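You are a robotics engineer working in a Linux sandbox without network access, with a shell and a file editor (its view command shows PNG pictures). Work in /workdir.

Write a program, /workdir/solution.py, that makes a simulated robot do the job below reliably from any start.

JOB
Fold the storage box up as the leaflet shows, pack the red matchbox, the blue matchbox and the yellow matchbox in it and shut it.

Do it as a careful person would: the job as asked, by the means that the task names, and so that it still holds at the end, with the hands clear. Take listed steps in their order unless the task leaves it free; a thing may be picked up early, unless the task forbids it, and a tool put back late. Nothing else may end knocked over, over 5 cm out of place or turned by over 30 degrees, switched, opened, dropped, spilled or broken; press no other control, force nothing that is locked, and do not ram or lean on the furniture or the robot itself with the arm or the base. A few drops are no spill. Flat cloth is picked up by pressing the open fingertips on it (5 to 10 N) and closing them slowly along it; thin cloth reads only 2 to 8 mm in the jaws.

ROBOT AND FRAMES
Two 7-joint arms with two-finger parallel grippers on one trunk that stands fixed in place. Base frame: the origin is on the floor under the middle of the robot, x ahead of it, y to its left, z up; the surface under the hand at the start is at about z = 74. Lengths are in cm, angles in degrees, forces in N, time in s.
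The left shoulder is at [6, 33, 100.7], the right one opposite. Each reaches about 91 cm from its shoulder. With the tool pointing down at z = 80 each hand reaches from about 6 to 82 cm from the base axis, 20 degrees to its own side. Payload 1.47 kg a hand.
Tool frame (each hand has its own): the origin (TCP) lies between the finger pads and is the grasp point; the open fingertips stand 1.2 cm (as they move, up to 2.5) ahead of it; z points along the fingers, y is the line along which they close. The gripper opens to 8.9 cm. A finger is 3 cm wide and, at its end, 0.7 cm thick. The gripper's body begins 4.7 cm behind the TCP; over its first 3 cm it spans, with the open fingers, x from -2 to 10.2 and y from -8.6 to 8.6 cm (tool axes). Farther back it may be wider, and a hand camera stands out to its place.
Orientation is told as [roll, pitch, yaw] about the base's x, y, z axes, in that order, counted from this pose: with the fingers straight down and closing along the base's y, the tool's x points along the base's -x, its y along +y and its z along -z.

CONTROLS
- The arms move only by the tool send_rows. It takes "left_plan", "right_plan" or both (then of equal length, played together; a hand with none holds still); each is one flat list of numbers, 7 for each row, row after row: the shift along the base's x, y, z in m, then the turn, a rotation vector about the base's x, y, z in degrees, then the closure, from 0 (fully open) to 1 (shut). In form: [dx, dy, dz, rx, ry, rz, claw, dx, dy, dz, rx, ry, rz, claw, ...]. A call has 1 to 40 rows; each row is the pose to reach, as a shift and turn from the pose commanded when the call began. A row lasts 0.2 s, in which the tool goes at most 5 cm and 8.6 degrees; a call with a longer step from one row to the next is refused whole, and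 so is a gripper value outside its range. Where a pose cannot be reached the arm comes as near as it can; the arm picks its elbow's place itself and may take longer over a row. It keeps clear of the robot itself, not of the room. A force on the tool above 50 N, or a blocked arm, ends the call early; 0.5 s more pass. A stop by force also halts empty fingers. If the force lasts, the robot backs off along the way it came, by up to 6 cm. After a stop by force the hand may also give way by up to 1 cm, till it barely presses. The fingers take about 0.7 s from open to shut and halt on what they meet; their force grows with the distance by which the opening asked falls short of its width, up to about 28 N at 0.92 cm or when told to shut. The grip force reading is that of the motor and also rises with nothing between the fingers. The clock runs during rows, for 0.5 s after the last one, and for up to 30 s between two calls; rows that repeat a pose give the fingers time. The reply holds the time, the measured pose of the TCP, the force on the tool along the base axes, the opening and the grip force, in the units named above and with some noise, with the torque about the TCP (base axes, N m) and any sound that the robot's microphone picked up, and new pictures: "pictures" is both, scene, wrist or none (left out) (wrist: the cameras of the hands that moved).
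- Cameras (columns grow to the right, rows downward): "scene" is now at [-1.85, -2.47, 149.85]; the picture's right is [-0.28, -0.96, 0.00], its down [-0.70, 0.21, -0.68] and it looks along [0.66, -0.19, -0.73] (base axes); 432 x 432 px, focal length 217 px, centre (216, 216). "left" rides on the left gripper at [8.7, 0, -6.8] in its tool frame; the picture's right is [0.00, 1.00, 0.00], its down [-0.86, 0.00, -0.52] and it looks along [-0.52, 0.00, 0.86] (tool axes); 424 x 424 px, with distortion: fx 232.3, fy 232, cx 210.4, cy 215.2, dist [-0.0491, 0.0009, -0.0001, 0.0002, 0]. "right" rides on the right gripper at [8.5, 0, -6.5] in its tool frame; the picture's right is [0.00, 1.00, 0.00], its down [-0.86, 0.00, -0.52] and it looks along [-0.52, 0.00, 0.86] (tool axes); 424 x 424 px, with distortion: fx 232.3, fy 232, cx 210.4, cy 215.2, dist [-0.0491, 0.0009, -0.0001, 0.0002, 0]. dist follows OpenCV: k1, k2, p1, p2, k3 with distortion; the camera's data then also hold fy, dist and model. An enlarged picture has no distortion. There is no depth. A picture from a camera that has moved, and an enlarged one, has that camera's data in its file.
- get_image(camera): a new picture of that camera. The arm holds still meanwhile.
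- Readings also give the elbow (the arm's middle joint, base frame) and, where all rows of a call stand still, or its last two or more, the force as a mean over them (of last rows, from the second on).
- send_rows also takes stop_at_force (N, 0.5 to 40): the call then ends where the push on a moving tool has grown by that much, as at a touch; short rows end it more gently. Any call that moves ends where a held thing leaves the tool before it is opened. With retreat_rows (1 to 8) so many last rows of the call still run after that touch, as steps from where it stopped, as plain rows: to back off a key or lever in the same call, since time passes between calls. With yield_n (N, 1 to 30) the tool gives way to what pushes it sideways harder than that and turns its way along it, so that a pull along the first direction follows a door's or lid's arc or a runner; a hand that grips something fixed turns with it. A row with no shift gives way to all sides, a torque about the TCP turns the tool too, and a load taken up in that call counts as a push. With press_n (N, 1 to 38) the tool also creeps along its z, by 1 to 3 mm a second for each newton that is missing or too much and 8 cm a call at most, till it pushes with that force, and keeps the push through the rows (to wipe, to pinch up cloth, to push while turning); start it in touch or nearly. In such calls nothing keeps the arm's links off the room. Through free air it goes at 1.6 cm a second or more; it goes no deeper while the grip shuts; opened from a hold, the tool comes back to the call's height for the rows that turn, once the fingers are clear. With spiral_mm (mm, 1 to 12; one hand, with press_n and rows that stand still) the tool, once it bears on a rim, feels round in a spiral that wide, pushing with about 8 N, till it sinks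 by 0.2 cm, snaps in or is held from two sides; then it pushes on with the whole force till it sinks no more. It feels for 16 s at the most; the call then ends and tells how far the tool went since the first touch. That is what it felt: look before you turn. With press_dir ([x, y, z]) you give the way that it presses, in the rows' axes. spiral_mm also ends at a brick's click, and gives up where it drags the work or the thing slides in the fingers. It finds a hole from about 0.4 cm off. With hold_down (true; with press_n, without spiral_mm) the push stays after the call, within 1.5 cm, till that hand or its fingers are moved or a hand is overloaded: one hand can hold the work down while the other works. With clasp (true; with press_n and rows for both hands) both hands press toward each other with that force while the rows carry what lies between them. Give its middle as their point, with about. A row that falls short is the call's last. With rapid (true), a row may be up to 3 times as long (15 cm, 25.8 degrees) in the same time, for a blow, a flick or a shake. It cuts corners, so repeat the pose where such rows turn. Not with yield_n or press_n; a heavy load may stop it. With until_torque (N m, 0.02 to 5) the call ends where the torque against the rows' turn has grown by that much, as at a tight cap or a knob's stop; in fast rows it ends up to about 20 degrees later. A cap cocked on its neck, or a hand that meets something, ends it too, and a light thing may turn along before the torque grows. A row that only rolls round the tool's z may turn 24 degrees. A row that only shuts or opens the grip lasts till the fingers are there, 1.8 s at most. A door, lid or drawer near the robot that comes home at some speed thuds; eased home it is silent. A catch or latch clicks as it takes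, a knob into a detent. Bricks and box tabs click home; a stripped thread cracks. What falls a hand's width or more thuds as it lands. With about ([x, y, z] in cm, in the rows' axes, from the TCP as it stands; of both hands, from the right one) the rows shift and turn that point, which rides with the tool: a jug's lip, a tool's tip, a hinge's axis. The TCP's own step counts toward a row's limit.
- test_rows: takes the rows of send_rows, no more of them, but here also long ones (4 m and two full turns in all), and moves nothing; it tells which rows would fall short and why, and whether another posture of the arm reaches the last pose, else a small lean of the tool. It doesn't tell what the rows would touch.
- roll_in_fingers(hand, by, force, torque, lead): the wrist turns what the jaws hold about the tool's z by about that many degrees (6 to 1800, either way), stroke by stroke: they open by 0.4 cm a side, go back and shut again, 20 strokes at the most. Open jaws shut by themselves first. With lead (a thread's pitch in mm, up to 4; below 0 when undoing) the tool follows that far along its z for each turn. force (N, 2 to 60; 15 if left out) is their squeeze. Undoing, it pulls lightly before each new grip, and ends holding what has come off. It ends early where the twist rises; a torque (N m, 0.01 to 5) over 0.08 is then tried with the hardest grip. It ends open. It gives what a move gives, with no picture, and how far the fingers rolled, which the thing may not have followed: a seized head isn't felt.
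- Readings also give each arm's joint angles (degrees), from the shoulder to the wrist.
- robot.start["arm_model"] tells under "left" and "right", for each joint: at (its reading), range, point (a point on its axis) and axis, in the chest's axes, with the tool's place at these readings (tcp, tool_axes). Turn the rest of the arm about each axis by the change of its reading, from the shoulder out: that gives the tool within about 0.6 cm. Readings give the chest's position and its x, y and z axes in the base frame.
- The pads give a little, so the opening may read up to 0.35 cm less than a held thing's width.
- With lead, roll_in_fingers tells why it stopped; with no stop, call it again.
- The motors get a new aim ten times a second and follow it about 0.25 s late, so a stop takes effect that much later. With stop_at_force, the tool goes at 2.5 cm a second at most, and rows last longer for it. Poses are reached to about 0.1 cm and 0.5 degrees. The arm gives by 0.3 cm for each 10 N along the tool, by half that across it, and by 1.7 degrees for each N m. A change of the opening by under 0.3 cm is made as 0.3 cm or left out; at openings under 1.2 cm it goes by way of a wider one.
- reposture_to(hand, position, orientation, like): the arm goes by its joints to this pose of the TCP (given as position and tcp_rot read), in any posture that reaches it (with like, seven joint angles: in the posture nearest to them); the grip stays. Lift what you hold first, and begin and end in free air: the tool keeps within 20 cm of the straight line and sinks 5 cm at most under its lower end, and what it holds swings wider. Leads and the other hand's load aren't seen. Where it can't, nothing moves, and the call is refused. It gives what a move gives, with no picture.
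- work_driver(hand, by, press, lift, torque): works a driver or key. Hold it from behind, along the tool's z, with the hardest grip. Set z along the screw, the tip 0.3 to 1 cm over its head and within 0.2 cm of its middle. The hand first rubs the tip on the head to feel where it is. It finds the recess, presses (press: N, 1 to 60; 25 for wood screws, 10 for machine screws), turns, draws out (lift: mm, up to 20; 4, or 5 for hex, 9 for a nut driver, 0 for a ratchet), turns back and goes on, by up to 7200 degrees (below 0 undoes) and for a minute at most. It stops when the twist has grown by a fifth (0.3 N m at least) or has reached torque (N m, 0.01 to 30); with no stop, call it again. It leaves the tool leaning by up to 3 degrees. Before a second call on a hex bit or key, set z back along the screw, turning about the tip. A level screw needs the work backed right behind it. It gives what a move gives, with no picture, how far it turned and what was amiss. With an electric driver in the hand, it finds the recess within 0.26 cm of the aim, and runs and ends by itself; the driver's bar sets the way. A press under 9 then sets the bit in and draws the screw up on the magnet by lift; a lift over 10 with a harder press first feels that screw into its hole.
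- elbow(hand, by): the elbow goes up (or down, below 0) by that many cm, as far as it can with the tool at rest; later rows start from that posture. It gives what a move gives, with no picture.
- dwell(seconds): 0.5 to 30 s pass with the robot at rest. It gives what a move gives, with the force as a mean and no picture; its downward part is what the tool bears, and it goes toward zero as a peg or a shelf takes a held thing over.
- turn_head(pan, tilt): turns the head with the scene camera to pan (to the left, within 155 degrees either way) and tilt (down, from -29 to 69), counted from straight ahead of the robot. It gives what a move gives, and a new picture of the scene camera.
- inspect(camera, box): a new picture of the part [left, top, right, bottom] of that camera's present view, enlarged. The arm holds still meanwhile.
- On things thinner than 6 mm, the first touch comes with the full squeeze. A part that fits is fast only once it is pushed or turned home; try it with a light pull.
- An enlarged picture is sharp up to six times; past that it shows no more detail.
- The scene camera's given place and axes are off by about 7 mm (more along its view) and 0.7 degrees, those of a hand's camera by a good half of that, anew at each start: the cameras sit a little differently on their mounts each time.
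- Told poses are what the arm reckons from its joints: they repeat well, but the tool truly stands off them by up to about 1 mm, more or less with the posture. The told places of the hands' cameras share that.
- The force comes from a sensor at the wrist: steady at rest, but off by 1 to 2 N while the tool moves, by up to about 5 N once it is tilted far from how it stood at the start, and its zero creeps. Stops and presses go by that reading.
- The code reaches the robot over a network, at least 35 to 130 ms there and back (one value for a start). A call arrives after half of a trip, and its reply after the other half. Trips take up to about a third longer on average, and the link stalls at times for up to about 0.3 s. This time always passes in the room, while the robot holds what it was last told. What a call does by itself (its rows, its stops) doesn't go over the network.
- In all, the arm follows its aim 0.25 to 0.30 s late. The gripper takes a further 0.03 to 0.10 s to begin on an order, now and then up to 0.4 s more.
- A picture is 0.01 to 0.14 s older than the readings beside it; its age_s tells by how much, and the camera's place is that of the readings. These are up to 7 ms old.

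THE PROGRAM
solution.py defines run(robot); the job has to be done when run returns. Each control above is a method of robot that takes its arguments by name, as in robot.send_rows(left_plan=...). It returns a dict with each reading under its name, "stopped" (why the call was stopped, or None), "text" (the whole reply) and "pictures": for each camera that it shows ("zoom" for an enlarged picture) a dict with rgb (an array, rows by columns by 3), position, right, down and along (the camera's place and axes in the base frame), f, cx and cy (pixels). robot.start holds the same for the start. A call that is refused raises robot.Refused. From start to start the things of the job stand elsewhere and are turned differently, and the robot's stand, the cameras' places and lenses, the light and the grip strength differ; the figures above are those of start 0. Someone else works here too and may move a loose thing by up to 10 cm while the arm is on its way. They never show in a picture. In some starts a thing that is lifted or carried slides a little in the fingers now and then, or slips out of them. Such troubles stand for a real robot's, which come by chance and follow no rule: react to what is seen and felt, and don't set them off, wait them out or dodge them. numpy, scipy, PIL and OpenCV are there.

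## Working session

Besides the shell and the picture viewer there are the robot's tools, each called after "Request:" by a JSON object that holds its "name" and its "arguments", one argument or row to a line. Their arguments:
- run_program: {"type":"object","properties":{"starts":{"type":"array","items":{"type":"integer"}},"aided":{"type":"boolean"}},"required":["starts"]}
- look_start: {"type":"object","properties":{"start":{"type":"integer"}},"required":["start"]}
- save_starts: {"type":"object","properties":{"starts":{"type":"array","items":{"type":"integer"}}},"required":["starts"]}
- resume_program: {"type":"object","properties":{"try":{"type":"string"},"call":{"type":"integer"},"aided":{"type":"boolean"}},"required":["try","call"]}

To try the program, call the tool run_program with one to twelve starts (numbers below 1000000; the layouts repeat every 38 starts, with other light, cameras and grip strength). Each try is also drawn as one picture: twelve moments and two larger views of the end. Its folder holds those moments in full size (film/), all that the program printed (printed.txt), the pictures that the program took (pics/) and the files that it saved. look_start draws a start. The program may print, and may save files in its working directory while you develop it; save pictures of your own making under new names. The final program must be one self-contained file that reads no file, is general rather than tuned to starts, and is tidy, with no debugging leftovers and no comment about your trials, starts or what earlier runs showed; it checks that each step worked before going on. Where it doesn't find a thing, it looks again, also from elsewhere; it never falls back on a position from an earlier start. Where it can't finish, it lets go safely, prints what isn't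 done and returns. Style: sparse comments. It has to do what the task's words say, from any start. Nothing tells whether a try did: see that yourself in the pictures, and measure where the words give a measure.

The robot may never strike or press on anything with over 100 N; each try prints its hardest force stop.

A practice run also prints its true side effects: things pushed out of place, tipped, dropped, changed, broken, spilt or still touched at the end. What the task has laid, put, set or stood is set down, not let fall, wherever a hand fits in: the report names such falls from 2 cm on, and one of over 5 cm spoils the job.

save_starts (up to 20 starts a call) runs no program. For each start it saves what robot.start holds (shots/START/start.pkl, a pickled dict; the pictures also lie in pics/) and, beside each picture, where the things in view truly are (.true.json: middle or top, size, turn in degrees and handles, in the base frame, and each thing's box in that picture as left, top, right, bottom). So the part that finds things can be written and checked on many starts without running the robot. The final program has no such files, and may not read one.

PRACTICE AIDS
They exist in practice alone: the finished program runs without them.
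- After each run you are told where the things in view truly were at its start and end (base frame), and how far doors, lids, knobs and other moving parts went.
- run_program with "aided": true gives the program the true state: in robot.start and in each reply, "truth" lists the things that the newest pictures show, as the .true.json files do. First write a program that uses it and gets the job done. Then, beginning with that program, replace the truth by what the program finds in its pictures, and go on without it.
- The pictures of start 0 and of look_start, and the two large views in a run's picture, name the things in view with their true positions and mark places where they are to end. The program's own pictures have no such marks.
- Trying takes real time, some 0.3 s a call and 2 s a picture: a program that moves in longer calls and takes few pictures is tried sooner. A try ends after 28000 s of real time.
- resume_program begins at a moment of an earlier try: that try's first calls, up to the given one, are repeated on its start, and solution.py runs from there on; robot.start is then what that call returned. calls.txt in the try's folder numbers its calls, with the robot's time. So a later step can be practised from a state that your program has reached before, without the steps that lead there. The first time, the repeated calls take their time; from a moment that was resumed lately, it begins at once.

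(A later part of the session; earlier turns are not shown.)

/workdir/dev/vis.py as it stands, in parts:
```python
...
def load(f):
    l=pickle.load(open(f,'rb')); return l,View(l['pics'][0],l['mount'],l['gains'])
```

```bash
cd /workdir; cat src/e_pack.py; cat src/x_dbg.py src/y_aid.py src/t.py src/t2.py
```

```text
class Packing(Bench):
    def reaches(self, *path):
        return 'short' not in self.robot.test_rows(**self.arms.plan('right', path))['text']

    def standing(self):
        return self.angles.get('back', 0) > 60

    def grips(self, colour, narrow=False):
        """Upright grips that keep the hand over the mat and clear of the other matchboxes and of the box."""
        (x, y, along), box, found = self.matchboxes[colour], self.box, []
        for quarter in range(-4, 5):
            yaw, size = wrap(along, 180) + 90 * quarter, MATCHBOX[1 - quarter % 2]
            q = vec(x, y, TABLE + 0.4, 0, 0, yaw, size + 2)
            if not -14 < yaw < 260 or narrow and quarter % 2 or stretch(q) > REACH:
                continue
            elbow = 5.3 + 0.37 * q[6]
            hand, fingers = ([q[:3] + tool_axes(q) @ (a, s * b, 0) for a, b in points for s in (1, -1)] for points in (
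                ((10.9, 2.2), (1.5, elbow), (-1.5, elbow), (-5.5, 2.5)), [(a, q[6] / 2 + 1.0) for a in (-1.6, 0, 1.6)]))
            if any(p[1] > self.mat.left + 2 or p[0] > self.mat.back + 4 for p in hand):
                continue
            if self.standing() and any(abs(box.local(p)[0]) < 14 and abs(box.local(p)[1]) < 8 for p in hand + fingers):
                continue
            if all(gap_to(m, p) > 0.3 for c, m in self.matchboxes.items() if c != colour for p in fingers):
                found.append((abs(yaw - (0 if narrow else 70)) + 60 * (quarter % 2) + 6 * max(bearing(q) + 8 - yaw, 0), q))
        return [q for _, q in sorted(found, key=lambda f: f[0])]

    def slide(self, colour, q, way):
        """Draws a matchbox the given way under the fingertips, which touch it at q."""
        arms = self.arms
        q, way = raised(q, abs(tool_axes(q)[2, :2]) @ (1.55, 0.6)), way * min(1, 9 / norm(way))
        self.travel(shifted(q, (*0.6 * way[:2], 7)), 24 if self.standing() else 14)
        arms.go('right', raised(q, 3))
        arms.go('right', raised(q, -0.8), step=0.2, stop_at_force=1.5)
        arms.by('right', press_n=3, press_dir=[0, 0, -1], wait=2)
        arms.by('right', way * 1.08, step=0.6, press_n=3, press_dir=[0, 0, -1])
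        arms.by('right', (0, 0, 2))
        arms.by('right', -7 * tool_axes(q)[:, 2])
        self.matchboxes[colour][:2] += way[:2]

    def draw_out(self, colour):
        """Slides a matchbox toward open ground, the hand leaning away from the box or from the mat's borders."""
        mat, box = self.mat, self.box
        start = vec(*self.matchboxes[colour][:2], TABLE + MATCHBOX[2])
        p = box.local(start)
        if self.standing() and abs(p[0]) < 24 and abs(p[1]) < 16:
            return self.slide(colour, box.pose(p, 24 * p[:2] / norm(p[:2])), box.way(9 if p[0] > -9 else -9, 0, 0))
        goal = vec(min(start[0], mat.back - 6), min(start[1], mat.left - 5.5), start[2])
        while stretch(vec(*goal, 0, 0, 0, 0)) > REACH - 2.5 or norm(goal - start) < 3:
            goal[0] -= 0.5
        if start[0] > mat.back - 5.5 or start[1] < mat.left - 15:
            postures = [(-lean * cos(yaw), -lean * sin(yaw), yaw) for lean in (30, 36) for yaw in (60, 45, 30)]
        else:
            postures = [(-lean, -40 + lean / 4, 180) for lean in (0, 8, 16, 24, 30)]
        poses = [vec(*start, *posture, 0) for posture in postures]
        self.slide(colour, next((q for q in poses if stretch(q) < REACH), min(poses, key=stretch)), goal - start)

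    def take(self, colour, narrow=False):
        """Grips the matchbox where it is seen last thing; returns its size between the fingers."""
        arms = self.arms
        for attempt in range(9):
            grips = [q for q in self.grips(colour, narrow) if self.reaches(raised(q, 7), q)]
            if grips:
                q, before = grips[0], self.matchboxes[colour]
                if narrow:
                    q = vec(*q[:2], TABLE + 1.0, -LEAN * cos(q[5]), -LEAN * sin(q[5]), *q[5:])
                self.travel(raised(q, 5), 24 if attempt else 16)
                seen = self.spot(self.view(), colour, before, 4)
                change = self.matchboxes[colour] - before
                if seen and norm(change[:2]) < 1.2 and abs(wrap(change[2], 180)) < 12:
                    q += (*change[:2], 0, 0, 0, wrap(change[2], 180), 0)
                    if self.close_on(q):
                        return q[6] - 2
            else:
                self.locate(colour)
                if not any(self.reaches(raised(q, 7), q) for q in self.grips(colour, narrow)):
                    self.draw_out(colour)
            self.locate(colour)
        raise Trouble('the %s matchbox could not be gripped' % colour)

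    def close_on(self, q):
        arms, size = self.arms, q[6] - 2
        arms.go('right', raised(q, 2.2))
        if not arms.go('right', q, step=0.5, stop_at_force=6):
            arms.by('right', width=size - 0.6, wait=4)
            if self.holds(size):
                return True
            arms.by('right', width=size + 2, wait=2)
        arms.by('right', (0, 0, 5))
        return False

    def holds(self, size):
        return size - 0.45 < self.arms.width('right') < size + 0.35

    def carry(self, colour, size, *path):
        """Tells whether the matchbox came along; if not, looks where it lies."""
        arms = self.arms
        for q in (raised(arms.pose['right'], 2.4), *path):
            arms.go('right', q, step=3, until_lost=True)
            if not self.holds(size):
                self.matchboxes[colour][:2] = arms.pose['right'][:2]
                arms.by('right', width=size + 0.5, wait=2)
                arms.by('right', (0, 0, 8))
                self.locate(colour)
                return False
        return True

    def set_down(self, q, size, room):
        arms = self.arms
        arms.go('right', raised(q, -0.6), step=0.25, stop_at_force=3)
        arms.by('right', width=size + room, wait=3)

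    def park(self, colour, place):
        arms = self.arms
        for _ in range(4):
            size = self.take(colour)
            q = arms.pose['right']
            yaw = min((a for a in range(0, 181, 90) if (a % 180 == 0) == (size < 4.5)), key=lambda a: abs(a - q[5]))
            goal = vec(*place, q[2], 0, 0, yaw, q[6])
            side = vec(q[0], min(q[1], self.mat.left - 14), q[2] + 2.4, *q[3:])
            if self.carry(colour, size, side, raised(goal, 2.4)):
                self.set_down(goal, size, 2)
                arms.by('right', (0, 0, 5))
                if not self.spot(self.view(), colour, place, 4):
                    self.locate(colour)
                return
        raise Trouble('the %s matchbox keeps slipping' % colour)

    def slot(self):
        """X, Y and the height of a free place in the box; failing that, the top of a matchbox."""
        def room(x):
            rim = [self.box.at(x + a, -0.4 + b, 0) for a in (-2.5, 0, 2.5) for b in (-2.7, -1.3, 0, 1.3, 2.7)]
            return min([gap_to(self.matchboxes[c], p) for c in self.packed for p in rim] + [1])

        x = next((x for x in (-4.6, 4.6) if room(x) > 0.3), max(np.arange(-4.6, 4.7, 0.1), key=room))
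        if room(x) > -0.25:
            return x, -0.4, 0
        x, y, _ = min((self.box.local(vec(*self.matchboxes[c][:2], 0)) for c in self.packed), key=lambda p: abs(p[1]))
        return np.clip(x, -4.6, 4.6), np.clip(y, -1.5, 0.3), MATCHBOX[2]

    def put_in(self, colour):
        arms, box = self.arms, self.box
        self.rest(1, 0)
        size = self.take(colour, True)
        q, (x, y, z) = arms.pose['right'], self.slot()
        s = np.sign(box.local(q[:3])[0])
        goal = box.pose((x, y, z + q[2] - TABLE + THICK + abs(x) / 25), (-1.3 * x, -LEAN), 0, q[6])
        beside = box.pose((19 * s, -2, 3.4), (0, -LEAN), 0, q[6])
        if self.carry(colour, size, beside, shifted(beside, box.way(-5 * s, 0, 4.4)), shifted(goal, box.way(0, -0.8, 6.6 - z)),
                      shifted(goal, box.way(0, -0.3, 2.2))):
            self.set_down(goal, size, 0.5)
            arms.by('right', box.way(0, -1, 8), step=2)
            self.matchboxes[colour] = vec(*goal[:2], box.turned)

    def pack(self, colour):
        """Puts the matchbox in, till it is seen inside and clear of where the wings and the tuck go down."""
        for _ in range(7):
            x, y, along = self.matchboxes[colour]
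            p, skew = self.box.local(vec(x, y, TABLE + THICK + MATCHBOX[2])), along - self.box.turned
            half = abs(vec((sin(skew), cos(skew)), (cos(skew), sin(skew)))) @ MATCHBOX[:2] / 2
            way = np.clip(p[:2], half - (7.3, 4.6), (7.3, 9) - half) - p[:2]
            if abs(p[0]) > 8 or abs(p[1]) > HALF:
                self.put_in(colour)
            elif way.any():
                q = self.box.pose((p[0], min(p[1], 0.6), p[2]), (-p[0], -LEAN))
                self.slide(colour, q, self.box.way(*(way + 0.5 * np.sign(way)), 0))
            else:
                self.packed.append(colour)
                return
            view = self.look()
            for c in self.packed:
                self.spot(view, c, self.box.origin, 6)
            if not self.spot(view, colour, self.matchboxes[colour], 8):
                self.locate(colour)
        raise Trouble('the %s matchbox did not come to lie in the box' % colour)


class Job(Folding, Packing):
    def work_place(self):
        """Where both hands reach the box and the left one stays clear of the things beside the mat."""
        mat = self.mat
        turned = np.clip(5 + 0.48 * (47 - mat.edge), 5, 15)
        x = max(mat.edge + 6.2 + 8.6 * sin(turned), 36.5)
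        return Frame(x, min(-26 - 0.38 * (54 - x), mat.left - 21), turned)

    def clear_mat(self):
        """Sets the matchboxes aside on the right, those last that have to be slid out first."""
        x, y, _ = self.work_place().origin
        places, later = [(x - 4 + 8 * k, y - 37) for k in range(3)], []
        for colour in sorted(COLOURS, key=lambda c: self.matchboxes[c][1]):
            if self.grips(colour):
                self.park(colour, places.pop())
            else:
                later.append(colour)
        if later:
            self.bring(Frame(self.mat.edge + 8.5, self.mat.left - 24, 0), 2, 8)
        for colour in later:
            self.park(colour, places.pop())

    def let_loose(self):
        for hand in HAND.values():
            try:
                self.arms.draw_back(hand)
            except (Trouble, self.robot.Refused) as trouble:
                print(trouble)

    def attempt(self, step):
        try:
            step()
        except Trouble as trouble:
            print('Starting a step again because %s.' % trouble)
            self.let_loose()

    def fold(self, step, expected, slack):
        """Repeats the step till the folds are seen to stand within slack degrees of what is expected."""
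        for _ in range(3):
            self.move_box()
            self.attempt(step)
            self.look(expected)
            if all(self.angles[name] > angle - slack for name, angle in expected.items()):
                return
        raise Trouble('the fold does not stay')

    def raise_front(self):
        """The front wall is raised from below, where it overhangs the table's edge."""
        self.bring(Frame(max(self.mat.edge + 6.5, 30), self.mat.left - 16, 0), 0.5, 4)
        self.front_wall()

    def move_box(self):
        """Takes the box by its front wall, where that stands free, to the work place."""
        if self.angles.get('front', 0) < 74 or self.angles.get('lid', 0) > 10:
            return
        goal = self.work_place()
        for _ in range(4):
            if norm(self.box.origin - goal.origin) < 2 and abs(self.box.turned - goal.turned) < 3.5:
                return
            self.attempt(partial(self.carry_box, goal))
            self.look()
        raise Trouble('the box could not be moved')

    def lock(self, s):
        """Repeats the roll till both tabs have clicked; a wall that isn't locked springs out again."""
        clicks = self.arms.clicks
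        for _ in range(3):
            self.move_box()
            self.attempt(partial(self.inner_wall, s))
            locked = self.arms.clicks >= clicks + 2
            parts = dict.fromkeys(('outer', 'top', 'inner', 'front ear', 'back ear'), 90) if locked else dict(outer=46, top=58, inner=38)
            self.angles.update({HAND[s] + ' ' + part: angle for part, angle in parts.items()})
            self.look()
            if locked:
                return
        raise Trouble('the tabs do not go into their slots')

    def close_lid(self):
        self.angles['tuck'] = 88
        self.fold(self.shut, {'lid': 90}, 5)

    def steps(self):
        def fold(name, step, s, angle, slack):
            return 'fold the ' + name, lambda: self.fold(lambda: step(*s), {name: angle}, slack)

        return [('find the things', self.survey), ('set the matchboxes aside', self.clear_mat),
                fold('front', self.raise_front, (), 86, 12), fold('back', self.back_wall, (), 82, 12),
                *[fold(HAND[s] + ' back ear', self.back_ear, (s,), 85, 16) for s in (-1, 1)],
                *[fold(HAND[s] + ' front ear', self.front_ear, (s,), 86, 16) for s in (-1, 1)],
                *[fold(HAND[s] + ' outer', self.outer_wall, (s,), 47, 18) for s in (1, -1)],
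                *[('lock the %s wall' % HAND[s], partial(self.lock, s)) for s in (-1, 1)],
                *[('pack the %s matchbox' % colour, partial(self.pack, colour)) for colour in COLOURS],
                ('fold the right wing and the tuck', partial(self.fold, self.right_flaps, {'right wing': 92, 'tuck': 62}, 14)),
                fold('left wing', self.left_flap, (), 92, 14), ('shut the lid', self.close_lid)]


def run(robot):
    job = Job(robot)
    steps = job.steps()
    for k, (_, step) in enumerate(steps):
        try:
            step()
        except (Trouble, robot.Refused) as trouble:
            job.let_loose()
            print('Stopped because %s. Not done: %s.' % (trouble, ', '.join(name for name, _ in steps[k:])))
            return
    print('The box is folded, packed and shut.')


import pickle, os, time, traceback
np.set_printoptions(precision=2, suppress=True, linewidth=200)
KNOWN = ('t:', 'left_', 'right_', 'chest', 'head pan')
NAMES = dict(FW='front', BW='back', L='lid', TF='tuck', **{h[0].upper() + k: h + ' ' + v for h in ('left', 'right') for k, v in dict(FE='front ear', BE='back ear', OW='outer', WT='top', IW='inner', LW='wing').items()})
SHORT = {v: k for k, v in NAMES.items()}
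def extra(r): return " ".join(l.replace("the force on the tool changed by as much as was asked; the commanded pose now lies on the row's line, as far along as the tool got", "touch") for l in r["text"].split("\n") if not l.startswith(KNOWN) and "joints allow" not in l and "stops so far" not in l)[:260]
def short(n): return ''.join(w[0] for w in n[12:].split()).upper()
class Spy:
    def __init__(s, robot, n=0):
        s.r, s.n, s.start, s.Refused, s.truth, s.log, s.seen, s.tag = robot, n, robot.start, robot.Refused, {}, [], {}, ''
        s.out = open('trace.txt', 'w'); s.job = None; s.joints = []; s.note(robot.start)
    def note(s, r):
        for t in r.get('truth', []) or []: s.truth[t['name']] = t; s.seen[t['name']] = s.n
    def tell(s, *a): s.out.write(' '.join(map(str, a)) + '\n'); s.out.flush()
    def __getattr__(s, name):
        f = getattr(s.r, name)
        def call(**kw):
            s.n += 1; r = f(**kw); s.note(r); e = extra(r)
            if name == 'send_rows':
                h = 'left' if 'left_plan' in kw else 'right'
                F = s.job.box if s.job and s.job.box else Frame(0, 0, 90)
                ax = Rotation.from_euler('xyz', r[h + '_tcp_rot'], degrees=True).as_matrix() @ DOWN
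                tip = r[h + '_position'] + ax[:, 2] * tip_ahead(r[h + '_grip_width'])
                s.tell('%d %s t%.0f %s tip%s F%s w%.2f %s' % (s.n, s.tag, r['t'], h[0], F.local(tip).round(1), (r[h + '_wrist_force'] @ F.axes).round(1), r[h + '_grip_width'], s.news() + e[-90:]))
                s.joints.append((s.n, s.tag, h, r[h + '_joint angles'], r[h + '_elbow'], tip, ax))
                if e.strip() and not e.endswith('touch') and 'left the tool' not in e: s.tell('!!', s.n, s.tag, h[0], e)
            if name == 'reposture_to': s.tell('%d %s t%.0f reposture %s %s %s' % (s.n, s.tag, r['t'], kw['hand'], r[kw['hand'] + '_joint angles'], e))
            return r
        return call
    def angles(s, since=0): return {short(k): t['now'] for k, t in s.truth.items() if 'now' in t and k.startswith('storage box') and s.seen[k] >= since}
    def news(s):
        a = s.angles(); t = s.truth.get('storage box'); old = s.__dict__.setdefault('old', {})
        if t: a.update(x=t['centre'][0] * 5, y=t['centre'][1] * 5, yaw=t['yaw'] + 90, tilt=t['tilt'])
        d = {k: v for k, v in a.items() if abs(v - old.get(k, 0)) > .9}; old.update(d)
        out = ' '.join('%s=%.1f' % (k, v / 5) if k in 'xy' else '%s=%.0f' % (k, v) for k, v in d.items()) + ' '
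        for c in COLOURS:
            t = s.truth.get(c + ' matchbox')
            if t:
                v = vec(*t['centre'], t['yaw'] / 20, t['tilt'] / 20)
                if norm(v - old.get(c, 0)) > .25: old[c] = v; out += '%s%s/%.0f/%.0f ' % (c[0], t['centre'], t['yaw'], t['tilt'])
        return out
    def frame(s):
        t = s.truth['storage box']; return Frame(t['centre'][0], t['centre'][1], t['yaw'] + 90)
    def snap(s, c=None, half=42):
        pic = SCENE; c = s.job.box.origin + vec(2, 0, 3) if c is None else c
        d = c - pic['position']; z = d @ pic['along']
        u, v = pic['cx'] + pic['f'] * (d @ pic['right']) / z, pic['cy'] + pic['f'] * (d @ pic['down']) / z
        return s.inspect(camera='scene', box=[int(u - half), int(v - half), int(u - half) + 2 * half, int(v - half) + 2 * half])
SCENE = {}
def freeze(v): return ('F', *v.origin[:2], v.turned) if isinstance(v, Frame) else v
def thaw(v): return Frame(*v[1:]) if isinstance(v, tuple) and len(v) == 4 and isinstance(v[0], str) and v[0] == 'F' else v
def begin(robot, state=None):
    spy = Spy(robot); job = Job(spy); spy.job = job
    if state:
        d = pickle.load(open('/workdir/runs/%s/state_%d.pkl' % state, 'rb')); spy.n = state[1]; spy.step = d.pop('step')
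        SCENE.update(d.pop('scene')); spy.truth.update({**d.pop('truth'), **spy.truth}); spy.seen = {k: 0 for k in spy.truth}; job.arms.pose = d.pop('pose')
        for k, v in d.items(): setattr(job, k, thaw(v))
    else: spy.step = 0; SCENE.update({k: v for k, v in robot.start['pictures']['scene'].items() if k != 'rgb'})
    rows = job.arms.rows
    def logged(hand, path, *a):
        out = rows(hand, path, *a); spy.log += [(spy.n + 1, spy.tag, hand, q) for q in out]; return out
    job.arms.rows = logged
    return spy, job
def mark(spy, tag, step):
    job = spy.job; spy.tag = tag
    d = {k: freeze(v) for k, v in vars(job).items() if k not in ('robot', 'arms') and not callable(v)}
    pickle.dump(dict(d, pose=job.arms.pose, scene=SCENE, truth=spy.truth, step=step), open('state_%d.pkl' % spy.n, 'wb'))
    pickle.dump(spy.joints, open('joints.pkl', 'wb')); pickle.dump(spy.log, open('poses.pkl', 'wb'))
    spy.tell('#', spy.n, tag, 't%.0f' % job.arms.last['t'])
def midway(robot, runs):
    """Resumes inside a step: runs = [(folder, call)]."""
    def last(run, call):
        J = [j for j in pickle.load(open('/workdir/runs/%s/joints.pkl' % run, 'rb')) if j[0] <= call and j[2] == 'right']
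        return norm(vec(*J[-1][3]) - robot.start['right_joint angles'])
    run, call = min(runs, key=lambda r: last(*r))
    n = max(k for k in (int(f[6:-4]) for f in os.listdir('/workdir/runs/' + run) if f.startswith('state_')) if k <= call)
    spy, job = begin(robot, (run, n)); spy.n = call; spy.tag = TAGS[spy.step]
    for k, tag, hand, q in pickle.load(open('/workdir/runs/%s/poses.pkl' % run, 'rb')):
        if k <= call: job.arms.pose[hand] = q
    watch(spy, job)
    return spy, job
TAGS = 'survey park front back beL beR feL feR outR outL inL inR pack1 pack2 pack3 flapsR flapL shut'.split()
def watch(spy, job):
    view, measure, spot = job.view, job.measure, job.spot
    def saved():
        v = view()
        pickle.dump(dict(tag=spy.tag, pics=[v.picture], truth=dict(spy.truth), angles=spy.angles(spy.n), mount=job.mount, gains=job.gains, box=freeze(job.box), known=dict(job.angles), expected=spy.__dict__.get('expected')), open('look_%03d.pkl' % spy.n, 'wb'))
        return v
    def measured(expected=None):
        n = spy.n; spy.expected = expected
        try: return measure(expected)
        finally:
            spy.expected = None
            if 'storage box' in spy.truth:
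                t, A = spy.frame(), spy.angles(n)
                spy.tell('@', spy.n, spy.tag, 'box', job.box.origin[:2].round(1), '%.0f' % job.box.turned, 'err', (job.box.origin - t.origin)[:2].round(1), '%.0f' % (job.box.turned - t.turned),
                         ' '.join('%s=%.0f/%s' % (SHORT[k], a, '%.0f' % A[SHORT[k]] if SHORT[k] in A else '?') for k, a in job.angles.items()))
    def spotted(v, colour, near, half):
        ok = spot(v, colour, near, half); t = spy.truth.get(colour + ' matchbox')
        if t: spy.tell('@', spy.n, spy.tag, 'spot', colour, ok, 'true', t['centre'], t['yaw'], t['tilt'], *(['err', (job.matchboxes[colour][:2] - t['centre'][:2]).round(2), '%.0f' % wrap(job.matchboxes[colour][2] - t['yaw'], 180)] if ok else []))
        return ok
    job.view, job.measure, job.spot = saved, measured, spotted
def run(robot):
    state = STATE and min(STATE, key=lambda s: norm(pickle.load(open('/workdir/runs/%s/state_%d.pkl' % s, 'rb'))['pose']['right'][:2] - robot.start['right_position'][:2]))
    spy, job = begin(robot, state); watch(spy, job)
    steps = job.steps()
    for k in range(spy.step, TAGS.index(TO) + 1):
        mark(spy, TAGS[k], k)
        try: steps[k][1]()
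        except (Trouble, robot.Refused) as trouble:
            print('STOP', spy.n, TAGS[k], trouble); spy.tell(traceback.format_exc())
            if job.box: spy.snap()
            job.let_loose(); break
        if k == 0 and 'glue pot' in spy.truth:
            x, y = spy.truth['glue pot']['centre'][:2]; m = job.mat
            spy.tell('@ mat err', (vec(m.edge, m.back, m.left, m.right) - (x - 21.5, x + 17.5, y - 6.2, y - 56.5)).round(1), 'mount', job.mount, 'gains', job.gains, 'box', (job.box.origin - spy.frame().origin).round(2), job.box.turned - spy.frame().turned,
                     *[(c, (job.matchboxes[c][:2] - spy.truth[c + ' matchbox']['centre'][:2]).round(1)) for c in COLOURS if c + ' matchbox' in spy.truth])
    mark(spy, 'end', k + 1); print('end', spy.n, TAGS[k], 't%.0f' % job.arms.last['t'])
STATE, TO = None, 'shut'
def run(robot):
    spy, job = midway(robot, [('057_start6', 333), ('057_start19', 356)])
    s = -1 if spy.tag == 'inL' else 1
    arms, box, hand = job.arms, job.box, HAND[s]; S = hand[0].upper()
    def say(t): A = spy.angles(); print(t, A[S + 'OW'], A[S + 'WT'], A[S + 'IW'], 'w', arms.width(hand), (arms.force(hand) @ box.axes).round(1), extra(arms.last)[-20:])
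    say('start')
    for angle, z, lean in ((145, 2.0, 8), (155, 1.3, 4), (163, 1.0, 2), (168, 1.0, 2), (172, 1.0, 2), (180, 1.0, 2)):
        arms.go(hand, closing(box, s, angle, z, lean), step=0.4, swing=4, wait=2); say(angle)
    arms.by(hand, width=0, wait=5); say('shut')
    arms.by(hand, width=2.5, wait=3); say('open')
```

```bash
cd /workdir; cat dev/clr.py; ls runs/059_start15 | head -30; python dev/clr.py 059_start15 2>&1 | tail -30; grep -n '!!' runs/059_start15/trace.txt | cut -c1-250; cat runs/059_start15/printed.txt
```

```text
import sys; sys.path.insert(0,'dev'); sys.path.insert(0,'.')
import pickle,numpy as np, solution as S, clear
from types import SimpleNamespace
run=sys.argv[1]; L=pickle.load(open(f'runs/{run}/poses.pkl','rb'))
import glob
states=sorted((int(f.split('_')[-1][:-4]),pickle.load(open(f,'rb'))['box']) for f in glob.glob(f'runs/{run}/state_*.pkl'))
P=[]
for n,tag,h,q in L:
    if h=='left' and tag not in('survey','park','front','move'):
        b=S.thaw([b for k,b in states if k<n][-1]); r=S.turn(0,0,-b.turned)
        P.append((tag,r@(q[:3]-b.origin),(r@(*q[3:5],0))[:2],q[5]-b.turned,q[6]))
P=P[::2]
def ev(x,y,t,edge,sh):
    r=S.turn(0,0,t); best=(99,)
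    for tag,p,l,yaw,w in P:
        q=np.r_[r@p+(x,y,74),(r@(*l,0))[:2],yaw+t,w]
        if q[1]<-16+sh-8: continue
        best=min(best,(*clear.clearance(q,edge,sh),tag))
    return '%.1f %s %s'%best
for edge,sh in ((22,0),(27,0),(27,5),(32,0),(37,0),(42,0),(47,0),(47,5)):
    j=S.Job.__new__(S.Job); j.mat=SimpleNamespace(edge=edge,left=sh-4.7); w=j.work_place()
    print(edge,sh,w.origin[:2].round(1),'%.0f'%w.turned,[ev(*w.origin[:2]+(0,dy),w.turned+dt,edge,sh) for dy,dt in((0,0),(0,-4),(1.5,0))])
calls.txt
film
film.png
joints.pkl
look_004.pkl
look_006.pkl
look_008.pkl
look_011.pkl
look_021.pkl
look_023.pkl
look_032.pkl
look_034.pkl
look_043.pkl
look_048.pkl
look_058.pkl
look_060.pkl
look_062.pkl
look_064.pkl
look_073.pkl
look_075.pkl
look_084.pkl
look_086.pkl
look_088.pkl
look_090.pkl
look_092.pkl
look_094.pkl
look_096.pkl
look_099.pkl
look_104.pkl
look_114.pkl
22 0 [ 36.5 -32.6] 15 ['3.6 brush flapL', '2.1 brush flapL', '2.5 brush flapL']
27 0 [ 36.5 -32.6] 15 ['6.9 brush flapL', '5.7 brush flapL', '6.2 brush flapL']
27 5 [ 36.5 -32.6] 15 ['10.4 brush flapL', '9.1 brush flapL', '9.2 brush flapL']
32 0 [ 40.  -31.3] 12 ['6.6 brush flapL', '5.2 brush flapL', '6.1 brush flapL']
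37 0 [ 44.7 -29.5] 10 ['5.3 brush flapL', '3.6 ydr outL', '4.9 brush flapL']
42 0 [ 49.3 -27.8] 7 ['4.2 brush flapL', '2.2 ydr outL', '3.8 brush flapL']
47 0 [ 53.9 -26. ] 5 ['3.1 brush flapL', '0.9 ydr outL', '2.5 ydr beL']
47 5 [ 53.9 -26. ] 5 ['4.5 ydr outL', '3.3 ydr outL', '3.8 ydr outL']
28:!! 28 park r right hand out of reach, approached as far as the arm can: row 32 (row 32: the arm would meet the robot's body; short by 0.3 cm and 0.0 degrees)
377:!! 376 inL l heard: click, click
end 613 shut t1140
```

```bash
cd /workdir; python - <<'E'
import pickle,glob,re
fs=sorted(glob.glob('runs/059_start15/look_*.pkl'))
last=None
for f in fs:
    d=pickle.load(open(f,'rb'))
    s=[(k,[round(x,1) for x in t.get('centre',[])],round(t.get('tilt',0))) for k,t in d['truth'].items() if 'brush' in k or 'pot' in k]
    if s!=last: print(f,d['tag'],s)
    last=s
for f in sorted(glob.glob('runs/059_start15/state_*.pkl'),key=lambda f:int(re.findall(r'_(\d+)\.pkl',f)[0])):
    d=pickle.load(open(f,'rb'))
    print(f,d['step'],[(k,[round(x,1) for x in t.get('centre',[])],round(t.get('tilt',0))) for k,t in d['truth'].items() if 'brush' in k])
print({k:(t.get('centre'),t.get('size')) for k,t in d['truth'].items() if not k.startswith('storage')})
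E
```

```text
runs/059_start15/look_004.pkl survey [('short paste brush', [44.4, 1.5, 83.6], 6), ('glue pot', [43.5, 1.5, 77.3], 0)]
runs/059_start15/look_084.pkl park [('short paste brush', [42.9, 2.8, 83.3], 16), ('glue pot', [43.6, 1.5, 77.3], 0)]
runs/059_start15/state_0.pkl 0 [('short paste brush', [44.4, 1.5, 83.6], 6)]
runs/059_start15/state_8.pkl 1 [('short paste brush', [44.4, 1.5, 83.6], 6)]
runs/059_start15/state_114.pkl 2 [('short paste brush', [42.9, 2.8, 83.3], 16)]
runs/059_start15/state_149.pkl 3 [('short paste brush', [42.9, 2.8, 83.3], 16)]
runs/059_start15/state_204.pkl 4 [('short paste brush', [42.9, 2.8, 83.3], 16)]
runs/059_start15/state_228.pkl 5 [('short paste brush', [42.9, 2.8, 83.3], 16)]
runs/059_start15/state_254.pkl 6 [('short paste brush', [42.9, 2.8, 83.3], 16)]
runs/059_start15/state_272.pkl 7 [('short paste brush', [42.9, 2.8, 83.3], 16)]
runs/059_start15/state_303.pkl 8 [('short paste brush', [42.9, 2.8, 83.3], 16)]
runs/059_start15/state_322.pkl 9 [('short paste brush', [42.9, 2.8, 83.3], 16)]
runs/059_start15/state_346.pkl 10 [('short paste brush', [42.9, 2.8, 83.3], 16)]
runs/059_start15/state_385.pkl 11 [('short paste brush', [42.9, 2.8, 83.3], 16)]
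runs/059_start15/state_416.pkl 12 [('short paste brush', [42.9, 2.8, 83.3], 16)]
runs/059_start15/state_444.pkl 13 [('short paste brush', [42.9, 2.8, 83.3], 16)]
runs/059_start15/state_466.pkl 14 [('short paste brush', [42.9, 2.8, 83.3], 16)]
runs/059_start15/state_488.pkl 15 [('short paste brush', [42.9, 2.8, 83.3], 16)]
runs/059_start15/state_561.pkl 16 [('short paste brush', [42.9, 2.8, 83.3], 16)]
runs/059_start15/state_583.pkl 17 [('short paste brush', [42.9, 2.8, 83.3], 16)]
runs/059_start15/state_613.pkl 18 [('short paste brush', [42.9, 2.8, 83.3], 16)]
{'red matchbox': ([37.3, -37.6, 75.0], [5.4, 3.8, 1.7]), 'blue matchbox': ([34.8, -28.3, 75.0], [5.4, 3.8, 1.7]), 'yellow matchbox': ([36.3, -32.8, 75.0], [5.4, 3.8, 1.7]), 'short paste brush': ([42.9, 2.8, 83.3], [1.3, 1.3, 16.8]), 'glue pot': ([43.6, 1.5, 77.3], [6.4, 6.4, 6.6]), 'yellow little drawer': ([36.0, 10.5, 79.2], [5.5, 7.9, 10.3]), 'little chest': ([44.3, 26.1, 78.4], [15.1, 9.6, 8.8]), 'red little drawer': ([49.7, 9.5, 79.2], [5.5, 7.9, 10.3]), 'long edging strip': ([41.5, 37.1, 75.7], [13.8, 0.6, 0.2]), 'short edging strip': ([41.5, 43.3, 75.7], [8.2, 0.6, 0.2]), 'leaflet': ([73.2, -29.5, 87.3], [42.0, 19.3, 26.5]), 'green round tray': ([35.5, -91.6, 75.2], [8.2, 11.0, 2.4])}
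```

```bash
cd /workdir; sed -n 1,118p runs/059_start15/trace.txt | cut -c1-230
```

```text
# 0 survey t0
1 survey t1 l tip[38.8 -5.1 32.8] F[0. 0. 0.] w8.88 x=32.5 y=-21.2 yaw=-6 b[41.8, -44.5, 74.8]/148/0 r[55.6, -9.5, 74.8]/-41/0 y[52.9, -0.7, 74.8]/-157/0 
2 survey t3 reposture left [49.0, -38.2, -15.2, 129.6, -9.2, 87.7, -142.8] 
3 survey t6 r tip[ 36.6 -17.7  38.1] F[-0.2  0.6  0. ] w8.88  
5 survey t11 r tip[ 34.6 -23.2  26. ] F[-0.3  0.6  0. ] w8.88  
7 survey t14 r tip[ 40.4 -11.   30. ] F[-0.4  0.2 -0.3] w8.88  
@ mat err [ 0.2 -0.4  0.   0.8] mount [ 0.41  0.04  0.51 -0.34  0.12 -0.  ] gains [1.03 0.98 0.99] box [ 0.09 -0.09  0.  ] 0.018486832636769535 ('blue', array([ 8.7, 48. ])) ('red', array([-0.1, -0.2])) ('yellow', array([-0.2, -0.
# 8 park t14
10 park t21 r tip[-13.9  21.5   5.4] F[-0.3 -0.   0.2] w7.37  
@ 11 park spot red True true [55.6, -9.5, 74.8] -41.0 0 err [-0.22 -0.08] 0
12 park t22 r tip[-14.   21.4   2.6] F[-0.4  0.1  0.3] w7.37  
13 park t23 r tip[-14.   21.4   0.4] F[-0.5 -0.3  0. ] w7.37  
14 park t25 r tip[-14.   21.5   0.5] F[-0.1 -0.2 -0.2] w5.40  r[55.5, -9.3, 75.2]/-41/0 
15 park t26 r tip[-14.   21.4   2.8] F[-0.3 -0.5 -0.3] w5.40  r[55.5, -9.4, 77.5]/-41/0 
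16 park t27 r tip[-5.  22.3  2.9] F[-0.4 -0.5  0.1] w5.40  r[55.5, -18.4, 77.6]/-41/0 
17 park t31 r tip[46.4 20.9  2.8] F[-0.6 -0.2 -0.2] w5.40  r[48.5, -69.3, 77.5]/0/0 
18 park t35 r tip[46.5 20.8  0.2] F[ 0.1 -0.4  0.2] w5.40  r[48.5, -69.4, 74.9]/0/0 stopped in row 12 (right hand): touch
19 park t36 r tip[46.4 20.8  0.1] F[-0.4 -0.2  0.4] w7.37  
20 park t37 r tip[46.4 20.9  5.2] F[-0.4 -0.4  0.2] w7.37  
@ 21 park spot red True true [48.5, -69.4, 74.8] 0.0 0 err [-0.17 -0.25] 0
22 park t41 r tip[ 0.   1.5 25.5] F[-0.4 -0.4  0.1] w8.67  
@ 23 park box [ 32.5 -21.3] -6 err [ 0.  -0.1] -0 
24 park t45 r tip[-2.5  3.8  2.9] F[-0.1 -0.5  0. ] w8.67  
25 park t46 r tip[-2.6  3.8  0.7] F[-0.6 -0.5  0. ] w8.67  
26 park t48 r tip[-2.5  3.9  0.2] F[-0.3 -0.3  0.5] w8.67  stopped in row 4 (right hand): touch
27 park t49 r tip[-2.5  3.9  0.2] F[-0.2 -1.6  8.3] w8.83  
28 park t57 r tip[5.5 0.4 0.2] F[-3.3  2.8  9.9] w8.91 x=30.0 y=-26.3 yaw=-1 can: row 32 (row 32: the arm would meet the robot's body; short by 0.3 cm and 0.0 degrees)
!! 28 park r right hand out of reach, approached as far as the arm can: row 32 (row 32: the arm would meet the robot's body; short by 0.3 cm and 0.0 degrees)
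29 park t58 r tip[7.2 1.9 0.1] F[-1.9 -2.3  7.9] w8.83 x=30.5 y=-27.6 yaw=0 
30 park t59 r tip[7.3 1.9 3.9] F[-0.1 -0.4 -0.1] w8.67  
31 park t63 r tip[ 0.   1.5 25.5] F[-0.2  0.   0.1] w8.67  
@ 32 park box [ 30.5 -27.7] -0 err [-0.  -0.1] -0 
33 park t65 r tip[-29.4  23.7  25.9] F[-0.1 -0.3  0. ] w8.67  
@ 34 park spot yellow True true [52.9, -0.7, 74.8] -157.0 0 err [-0.02 -0.05] 1
35 park t70 r tip[-21.5  22.4   9.1] F[-0.3 -0.3 -0.4] w0.00  
36 park t71 r tip[-27.   22.3   5.1] F[-0.2 -0.5 -0.5] w0.00  
37 park t76 r tip[-27.   22.4   2. ] F[ 0.1 -0.1 -0.3] w0.00  stopped in row 18 (right hand): touch
38 park t77 r tip[-27.   22.4   2. ] F[ 1.  -2.5  5.4] w0.00  
39 park t81 r tip[-17.3  22.5   2. ] F[-0.9  0.6  3.3] w0.00  y[53.0, -10.3, 74.8]/-157/0 
40 park t82 r tip[-17.2  22.3   3.8] F[-0.7 -0.5 -1. ] w0.00  
41 park t83 r tip[-12.7  22.4   9.2] F[ 0.1 -0.5 -0.7] w0.00  
42 park t88 r tip[-20.4  24.3  26. ] F[-0.3 -0.1  0.1] w8.88  
@ 43 park spot yellow True true [52.9, -10.4, 74.8] -157.0 0 err [-0.02 -0.02] -0
47 park t92 r tip[-17.3  22.4   5.4] F[-0.3 -0.2  0.1] w7.40  
@ 48 park spot yellow True true [52.9, -10.4, 74.8] -157.0 0 err [ 0.06 -0.27] -0
49 park t93 r tip[-17.1  22.5   2.6] F[-0.4 -0.3  0. ] w7.40  
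50 park t95 r tip[-17.1  22.6   0.4] F[-0.4 -0.   0.1] w7.40  
51 park t96 r tip[-17.1  22.5   0.5] F[-0.1 -0.2 -0.3] w5.40  y[52.9, -10.4, 75.2]/-157/0 
52 park t97 r tip[-17.1  22.5   2.9] F[-0.4 -0.1 -0.3] w5.40  y[52.8, -10.4, 77.6]/-157/0 
53 park t98 r tip[-9.2 22.5  3. ] F[-0.6 -0.1 -0.3] w5.40  y[52.9, -18.3, 77.5]/-158/2 
54 park t102 r tip[41.9 10.3  3. ] F[-0.7 -0.   0. ] w5.40  y[40.6, -69.3, 77.5]/-180/2 
55 park t106 r tip[41.9 10.2  0.4] F[-0.6 -0.5  0.2] w5.40  y[40.6, -69.4, 74.9]/180/2 stopped in row 12 (right hand): touch
56 park t107 r tip[41.9 10.2  0.3] F[-0.1 -0.5 -0.1] w7.45  
57 park t108 r tip[41.9 10.3  5.3] F[-0.2 -0.8  0.1] w7.45  
@ 58 park spot yellow True true [40.6, -69.4, 74.8] 180.0 0 err [-0.1  -0.25] 0
59 park t114 r tip[-34.   21.2  25.8] F[-0.5 -0.3 -0.4] w8.64  
@ 60 park spot blue False true [41.8, -44.5, 74.8] 148.0 0
61 park t116 r tip[-21.5  25.8  25.9] F[ 0.  -0.2  0. ] w8.64  
@ 62 park spot blue False true [41.8, -44.5, 74.8] 148.0 0
63 park t118 r tip[-22.8   4.9  25.9] F[-0.3 -0.7 -0.1] w8.64  
@ 64 park spot blue True true [41.8, -44.5, 74.8] 148.0 0 err [-4.51 47.5 ] 29
65 park t123 r tip[-25.3   6.8   9.1] F[-0.3 -0.  -1.2] w0.00  
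66 park t124 r tip[-30.6   6.8   5.1] F[ 0.1  0.3 -0.9] w0.00  
67 park t128 r tip[-30.8   6.8   1.3] F[-0.5 -0.  -1. ] w0.00  
68 park t130 r tip[-30.8   6.8   0.8] F[-0.3 -0.5 -1.3] w0.00  
69 park t134 r tip[-21.2   6.8   0.3] F[-3.5 -0.5  4.3] w0.00  
70 park t134 r tip[-21.    6.8   2.1] F[-0.4 -0.4 -1.2] w0.00  
71 park t136 r tip[-16.5   6.8   7.5] F[ 0.1 -0.3 -1.2] w0.00  
72 park t141 r tip[-24.5   8.1  26. ] F[-0.3 -0.1 -0.3] w8.88  
@ 73 park spot blue True true [41.8, -44.5, 74.8] 148.0 0 err [ 1.08 58.42] 30
74 park t145 r tip[-44.6  13.   26. ] F[ 0.  -0.1 -0.3] w8.88  
@ 75 park spot blue True true [41.8, -44.5, 74.8] 148.0 0 err [ 3.83 59.92] 41
76 park t149 r tip[-37.8  15.1   9.1] F[-0.9 -0.3 -0.6] w0.00  
77 park t150 r tip[-45.2  14.7   8.4] F[-17.9  -7.2  42.2] w0.00  
78 park t151 r tip[-45.3  14.8   8.5] F[-1.5 -0.5  2.6] w0.00  stopped in row 2 (right hand): touch
79 park t152 r tip[-45.4  14.8   8.5] F[-1.2 -0.3  2.6] w0.00  
80 park t156 r tip[-35.6  14.9   8.9] F[-1.4 -0.1  4.9] w0.00  
81 park t157 r tip[-35.6  14.8  10.6] F[-0.4 -0.  -0.6] w0.00  
82 park t158 r tip[-31.   14.8  15.9] F[-0.2 -0.2 -1.3] w0.00  
83 park t163 r tip[-36.9  16.1  26. ] F[-0.2 -0.  -0.4] w8.83  
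@ 84 park spot blue False true [41.8, -44.5, 74.8] 148.0 0
85 park t165 r tip[-21.4  25.8  26. ] F[-0.3 -0.6 -0.1] w8.83  
@ 86 park spot blue False true [41.8, -44.5, 74.8] 148.0 0
87 park t168 r tip[-22.7   4.9  25.9] F[-0.6 -0.7 -0.3] w8.83  
@ 88 park spot blue True true [41.8, -44.5, 74.8] 148.0 0 err [-3.01 48.75] -86
89 park t170 r tip[-34.8   9.1  26. ] F[-0.4 -0.6 -0.5] w8.83  
@ 90 park spot blue False true [41.8, -44.5, 74.8] 148.0 0
91 park t172 r tip[-22.7   4.9  26. ] F[-0.6 -0.   0. ] w8.83  
@ 92 park spot blue False true [41.8, -44.5, 74.8] 148.0 0
93 park t174 r tip[-21.4  25.8  26. ] F[ 0.   0.  -0.9] w8.83  
@ 94 park spot blue False true [41.8, -44.5, 74.8] 148.0 0
95 park t177 r tip[-0.7  6.2 25.9] F[-0.2 -0.4 -0.5] w8.83  
@ 96 park spot blue True true [41.8, -44.5, 74.8] 148.0 0 err [-0.01  0.17] 0
98 park t179 r tip[16.2 14.3 26. ] F[ 0.1 -0.3  0.3] w8.83  
@ 99 park spot blue True true [41.8, -44.5, 74.8] 148.0 0 err [ 0.08 -0.  ] -1
103 park t182 r tip[16.8 11.4  5.4] F[-0.7 -0.5 -0.4] w7.45  
@ 104 park spot blue True true [41.8, -44.5, 74.8] 148.0 0 err [-0.17 -0.17] 0
105 park t183 r tip[17.  11.2  2.6] F[0.1 0.  0. ] w7.45  
106 park t185 r tip[17.  11.2  0.4] F[-0.1 -0.1 -0.2] w7.45  
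107 park t187 r tip[17.  11.2  0.5] F[ 0.1  0.  -0.6] w5.40  b[41.7, -44.5, 75.2]/149/0 
108 park t187 r tip[17.  11.2  2.8] F[ 0.  -0.3 -0.2] w5.40  b[41.7, -44.5, 77.5]/149/0 
109 park t188 r tip[16.9 11.2  2.9] F[-0.1 -0.4 -0.4] w5.40  
110 park t191 r tip[42.   2.2  2.9] F[-0.4  0.2  0. ] w5.40  b[32.6, -69.4, 77.6]/-180/0 
111 park t194 r tip[42.   2.1  0.1] F[ 0.1 -0.5  0.2] w5.40  b[32.5, -69.4, 74.9]/-180/0 stopped in row 12 (right hand): touch
112 park t195 r tip[42.   2.1  0.1] F[ 0.   0.  -0.1] w7.37  
113 park t196 r tip[42.   2.1  5. ] F[-0.3 -0.1 -0.8] w7.37  
@ 114 park spot blue True true [32.5, -69.4, 74.8] -180.0 0 err [-0.08 -0.42] 0
# 114 front t196
115 front t200 r tip[ 0.   1.5 25.3] F[ 0.1 -0.2 -0.3] w8.67  
@ 116 front box [ 30.5 -27.6] -0 err [-0. -0.] -0 
117 front t203 r tip[2.7 3.7 2.9] F[-0.1 -0.3 -0.4] w8.67  
118 front t205 r tip[2.7 3.7 0.8] F[-0.1  0.1 -0.5] w8.67  
119 front t206 r tip[2.7 3.8 0.2] F[-1.3 -0.   1.8] w8.67  stopped in row 4 (right hand): touch
120 front t208 r tip[2.7 3.8 0.2] F[-2.3 -1.7  8.6] w8.83  
121 front t211 r tip[-7.8  3.  -0.1] F[ 2.6 -0.3  6. ] w8.88 x=30.3 y=-20.6 yaw=-1 
122 front t212 r tip[-7.7  2.9  3.7] F[ 0.3 -0.3 -0.1] w8.67  
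123 front t216 r tip[-0.   1.6 25.4] F[ 0.1 -0.2 -0.2] w8.67  
@ 124 front box [ 30.3 -20.6] -1 err [ 0. -0.] -0 
```

```bash
cd /workdir; cat dev/clear.py dev/vis.py dev/sim.py; cat dev/kin.py | head -80
```

```text
import json,numpy as np,sys
from scipy.spatial.transform import Rotation as Rot
DOWN=np.diag([-1.,1,-1])
def turn(v): return Rot.from_rotvec(np.radians(v)).as_matrix()
def axes(q): return turn([-q[4],q[3],0])@turn([0,0,q[5]])@DOWN
def box(x,y,d,n=3): return np.array([(a,b,-c) for a in np.linspace(*x,n) for b in np.linspace(*y,n) for c in np.linspace(*d,n)])
def hull(w):
    P=[]
    for s in (1,-1):
        P+=[box((-1.55,1.55),(s*w/2,s*(w/2+.6)),(0,3.7)),box((-1,1),(s*w/2,s*(w/2+1.4)),(.9,4.4))]
        e=5.3+.37*w
        P+=[np.array([(x,s*(w/2+1.3+(e-w/2-1.3)*f),-(4.2+1.8*f)) for x in(-1.5,1.5) for f in np.linspace(0,1,5)]),box((-1.5,1.5),(s*5,s*e),(6,8))]
    P+=[box((-2,3.6),(-5,5),(6.9,17),6),box((3,10.9),(-2.2,2.2),(7.8,12.5),4),box((-5.5,-2),(-2.5,2.5),(10.3,14.5))]
    P+=[np.array([(4.6*np.cos(a),4.6*np.sin(a),-d) for a in np.linspace(0,6.28,13) for d in np.linspace(17,32,8)])]
    return np.concatenate(P)
def sdbox(P,c,h):
    d=abs(P-c)-h; return np.linalg.norm(np.maximum(d,0),axis=1)+np.minimum(d.max(1),0)
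def sdcyl(P,c,r,z):
    d=np.stack([np.linalg.norm(P[:,:2]-c,axis=1)-r,P[:,2]-z],1); return np.linalg.norm(np.maximum(d,0),axis=1)+np.minimum(d.max(1),0)
def clearance(q,edge,sh,H=None):
    P=q[:3]+(hull(q[6]) if H is None else H)@axes(q).T
    o=np.array([edge,sh,0])
    D={'pot':sdcyl(P,o[:2]+(21.5,1.5),3.2,80.6),'brush':sdcyl(P,o[:2]+(22.9,1.5),1.2,92),'ydr':sdbox(P,o+(14,10.5,79.2),np.array([2.75,3.95,5.15])),'rdr':sdbox(P,o+(27.5,10,79.2),np.array([3.95,2.75,5.15]))}
    k=min(D,key=lambda k:D[k].min()); return D[k].min(),k
def stretch(q,side=-1):
    z=axes(q)[:,2]; v=q[:3]-26.9*z-(6,33*side,100.7); a=v@z
    return np.hypot(a,np.linalg.norm(v-a*z)-7.6)
EDGE={0:37,1:47,2:42,3:27,4:47,5:47,6:37,7:42,8:27,9:42,10:37,11:37,12:47,13:42,14:27,15:22,16:42,17:42,18:37,19:37}
def truth(n):
    T={}
    for c in ('scene','left','right'):
        for t in json.load(open(f'/workdir/shots/{n}/pics/000_{c}.true.json'))['things']: T[t['name']]=t
    return T
if __name__=='__main__':
  for n in range(20):
    T=truth(n); g=T.get('glue pot'); 
    if not g: print(n,[ (k,t['centre']) for k,t in T.items() if 'stor' not in k and 'match' not in k]); continue
    edge,sh=g['centre'][0]-21.5,g['centre'][1]-1.5
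    out=''
    for k in ('red','yellow'):
        t=T[k+' matchbox']; C=[]
        for j in range(4):
            yaw=(t['yaw']+90*j+20)%360-20; w=(3.8,5.4)[j%2]+1.6
            for lam in range(-30,41,5):
                u=np.array([np.cos(np.radians(yaw)),np.sin(np.radians(yaw))])
                q=np.array([*t['centre'][:2],74.3+1.55*abs(np.sin(np.radians(lam))),*(lam*u),yaw,w])
                if stretch(q)>64 or yaw>310: continue
                P=q[:3]+hull(w)@axes(q).T; P=P[(P[:,2]<93)]
                over=np.maximum(P[:,1]-(sh-4),0).max()
                C.append((over+abs(lam)*.03,clearance(q,edge,sh),yaw,lam))
        if not C: out+=f' {k} NONE'; continue
        c=min(C); best=max(C,key=lambda c:c[1][0])
        out+=f' | {k[0]} {t["centre"][0]-edge:5.1f} {t["centre"][1]-sh:5.1f} clr {c[1][0]:5.1f} {c[1][1]:5s} yaw {c[2]:3.0f} lam {c[3]:3d} best {best[1][0]:4.1f}'
    print(f'{n:2d}',edge,sh,out)
import sys; sys.path.insert(0,'.'); sys.path.insert(0,'dev')
import pickle,time,glob
from solution import *
def tr(l):
    t=l['truth']['storage box']; A={NAMES[short(k)]:v['now'] for k,v in l['truth'].items() if 'now' in v and k.startswith('storage box')}
    return Frame(t['centre'][0],t['centre'][1],t['yaw']+90),A
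def draw(view,box,angles,reach=2.5,k=3,crop=None):
    im=cv2.resize(np.uint8(np.clip(view.rgb*1.4,0,255)),None,fx=k,fy=k,interpolation=cv2.INTER_CUBIC)
    e=find_edges(view,box,angles,reach); P=e.pixels-e.shift[:,None]*e.normals
    for p,q,r,s in zip(P,e.pixels,e.rim,e.strength):
        a,b=[tuple(int(v) for v in (z+.5)*k) for z in (p,q)]
        if s>.3: cv2.line(im,a,b,(255,255,255),1)
        cv2.circle(im,a,1,((0,255,0) if r else (0,255,255)) if s>.5 else (255,0,0),-1)
    lo=np.maximum(P.min(0)-12,0)*k; hi=(P.max(0)+12)*k
    return im[int(lo[1]):int(hi[1]),int(lo[0]):int(hi[0])]
def sheet(ims,cols,name='tmp/m.png'):
    h=max(i.shape[0] for i in ims); w=max(i.shape[1] for i in ims); M=np.zeros((h*-(-len(ims)//cols),w*cols,3),np.uint8)
    for n,i in enumerate(ims): M[n//cols*h:n//cols*h+i.shape[0],n%cols*w:n%cols*w+i.shape[1]]=i
    cv2.imwrite(name,M[:,:,::-1])
def load(f):
    l=pickle.load(open(f,'rb')); return l,View(l['pics'][0],l['mount'],l['gains'])
from kin import *
import solution as S
def swivel(h,j):
    p,A,P,Z=fk(h,j); sh=np.array([6,33 if h=='left' else -33,100.7]); w=p-24.4*A[:,2]; u=(w-sh)/np.linalg.norm(w-sh)
    e=P[3]-Z[3]*((P[3]-sh)@Z[3])-sh; e-=u*(e@u); up=np.array([0,0,1.])-u*u[2]; up/=np.linalg.norm(up)
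    return np.degrees(np.arctan2(e@np.cross(up,u),e@up))
if __name__=='__main__':
  for run in sys.argv[2:]:
    J={n:(tag,h,np.array(j)) for n,tag,h,j,*_ in pickle.load(open(f'runs/{run}/joints.pkl','rb'))}
    Q={}
    for n,tag,h,q in pickle.load(open(f'runs/{run}/poses.pkl','rb')): Q.setdefault(n,[]).append(q)
    prev=None
    for n,(tag,h,j) in J.items():
        if h!='left': continue
        if tag in sys.argv[1].split(',') and prev is not None:
            k=prev; lo=999
            for q in Q.get(n,[]): k,e=ik(h,k,*S.tool_pose(q)); lo=min(lo,k[5])
            if abs(j-prev).max()>12: print(run[4:],n,tag,j.round(),'sw%.0f'%swivel(h,j),'min-norm err',(k-j).round() if abs(k-j).max()>6 else 'ok','J6min %.0f'%lo)
        prev=j
import sys; sys.path.insert(0,'dev'); sys.path.insert(0,'.')
import pickle,numpy as np
from scipy.spatial.transform import Rotation as R
np.set_printoptions(precision=1,suppress=True,linewidth=200)
M=pickle.load(open('/workdir/shots/15/start.pkl','rb'))['arm_model']
def fk(h,j):
    m=M[h]; A=np.eye(3); t=np.zeros(3); P=[];Z=[]
    for k in range(7):
        p=np.array(m['point'][k]); a=np.array(m['axis'][k]); a/=np.linalg.norm(a)
        P.append(A@p+t); Z.append(A@a)
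        B=R.from_rotvec(a*np.radians(j[k]-m['at'][k])).as_matrix(); t=t+A@(p-B@p); A=A@B
    return A@m['tcp']+t+(0,0,100.7),A@np.array(m['tool_axes']).T,np.array(P)+(0,0,100.7),np.array(Z)
def ik(h,j,p,A,bias=0,n=30):
    j=np.array(j,float)
    for _ in range(n):
        q,B,P,Z=fk(h,j); e=np.r_[(p-q)/30,R.from_matrix(A@B.T).as_rotvec()]
        J=np.r_[np.cross(Z,q-P).T/30,Z.T]; Ji=J.T@np.linalg.inv(J@J.T+1e-4*np.eye(6))
        g=np.zeros(7); g[2]=-np.radians(j[2])*bias
        d=Ji@e+(np.eye(7)-Ji@J)@g; j+=np.degrees(d)*min(1,.3/max(abs(d).max(),1e-9))
        if abs(d).max()<1e-3: break
    return j,np.linalg.norm(e)
if __name__=='__main__':
    print(M['right'])
    for n in range(20):
        d=pickle.load(open(f'shots/{n}/start.pkl','rb'))
        print(n,np.array(d['left_position']),np.array(d['left_joint angles']),np.array(d['right_position']),np.array(d['right_joint angles']))
```

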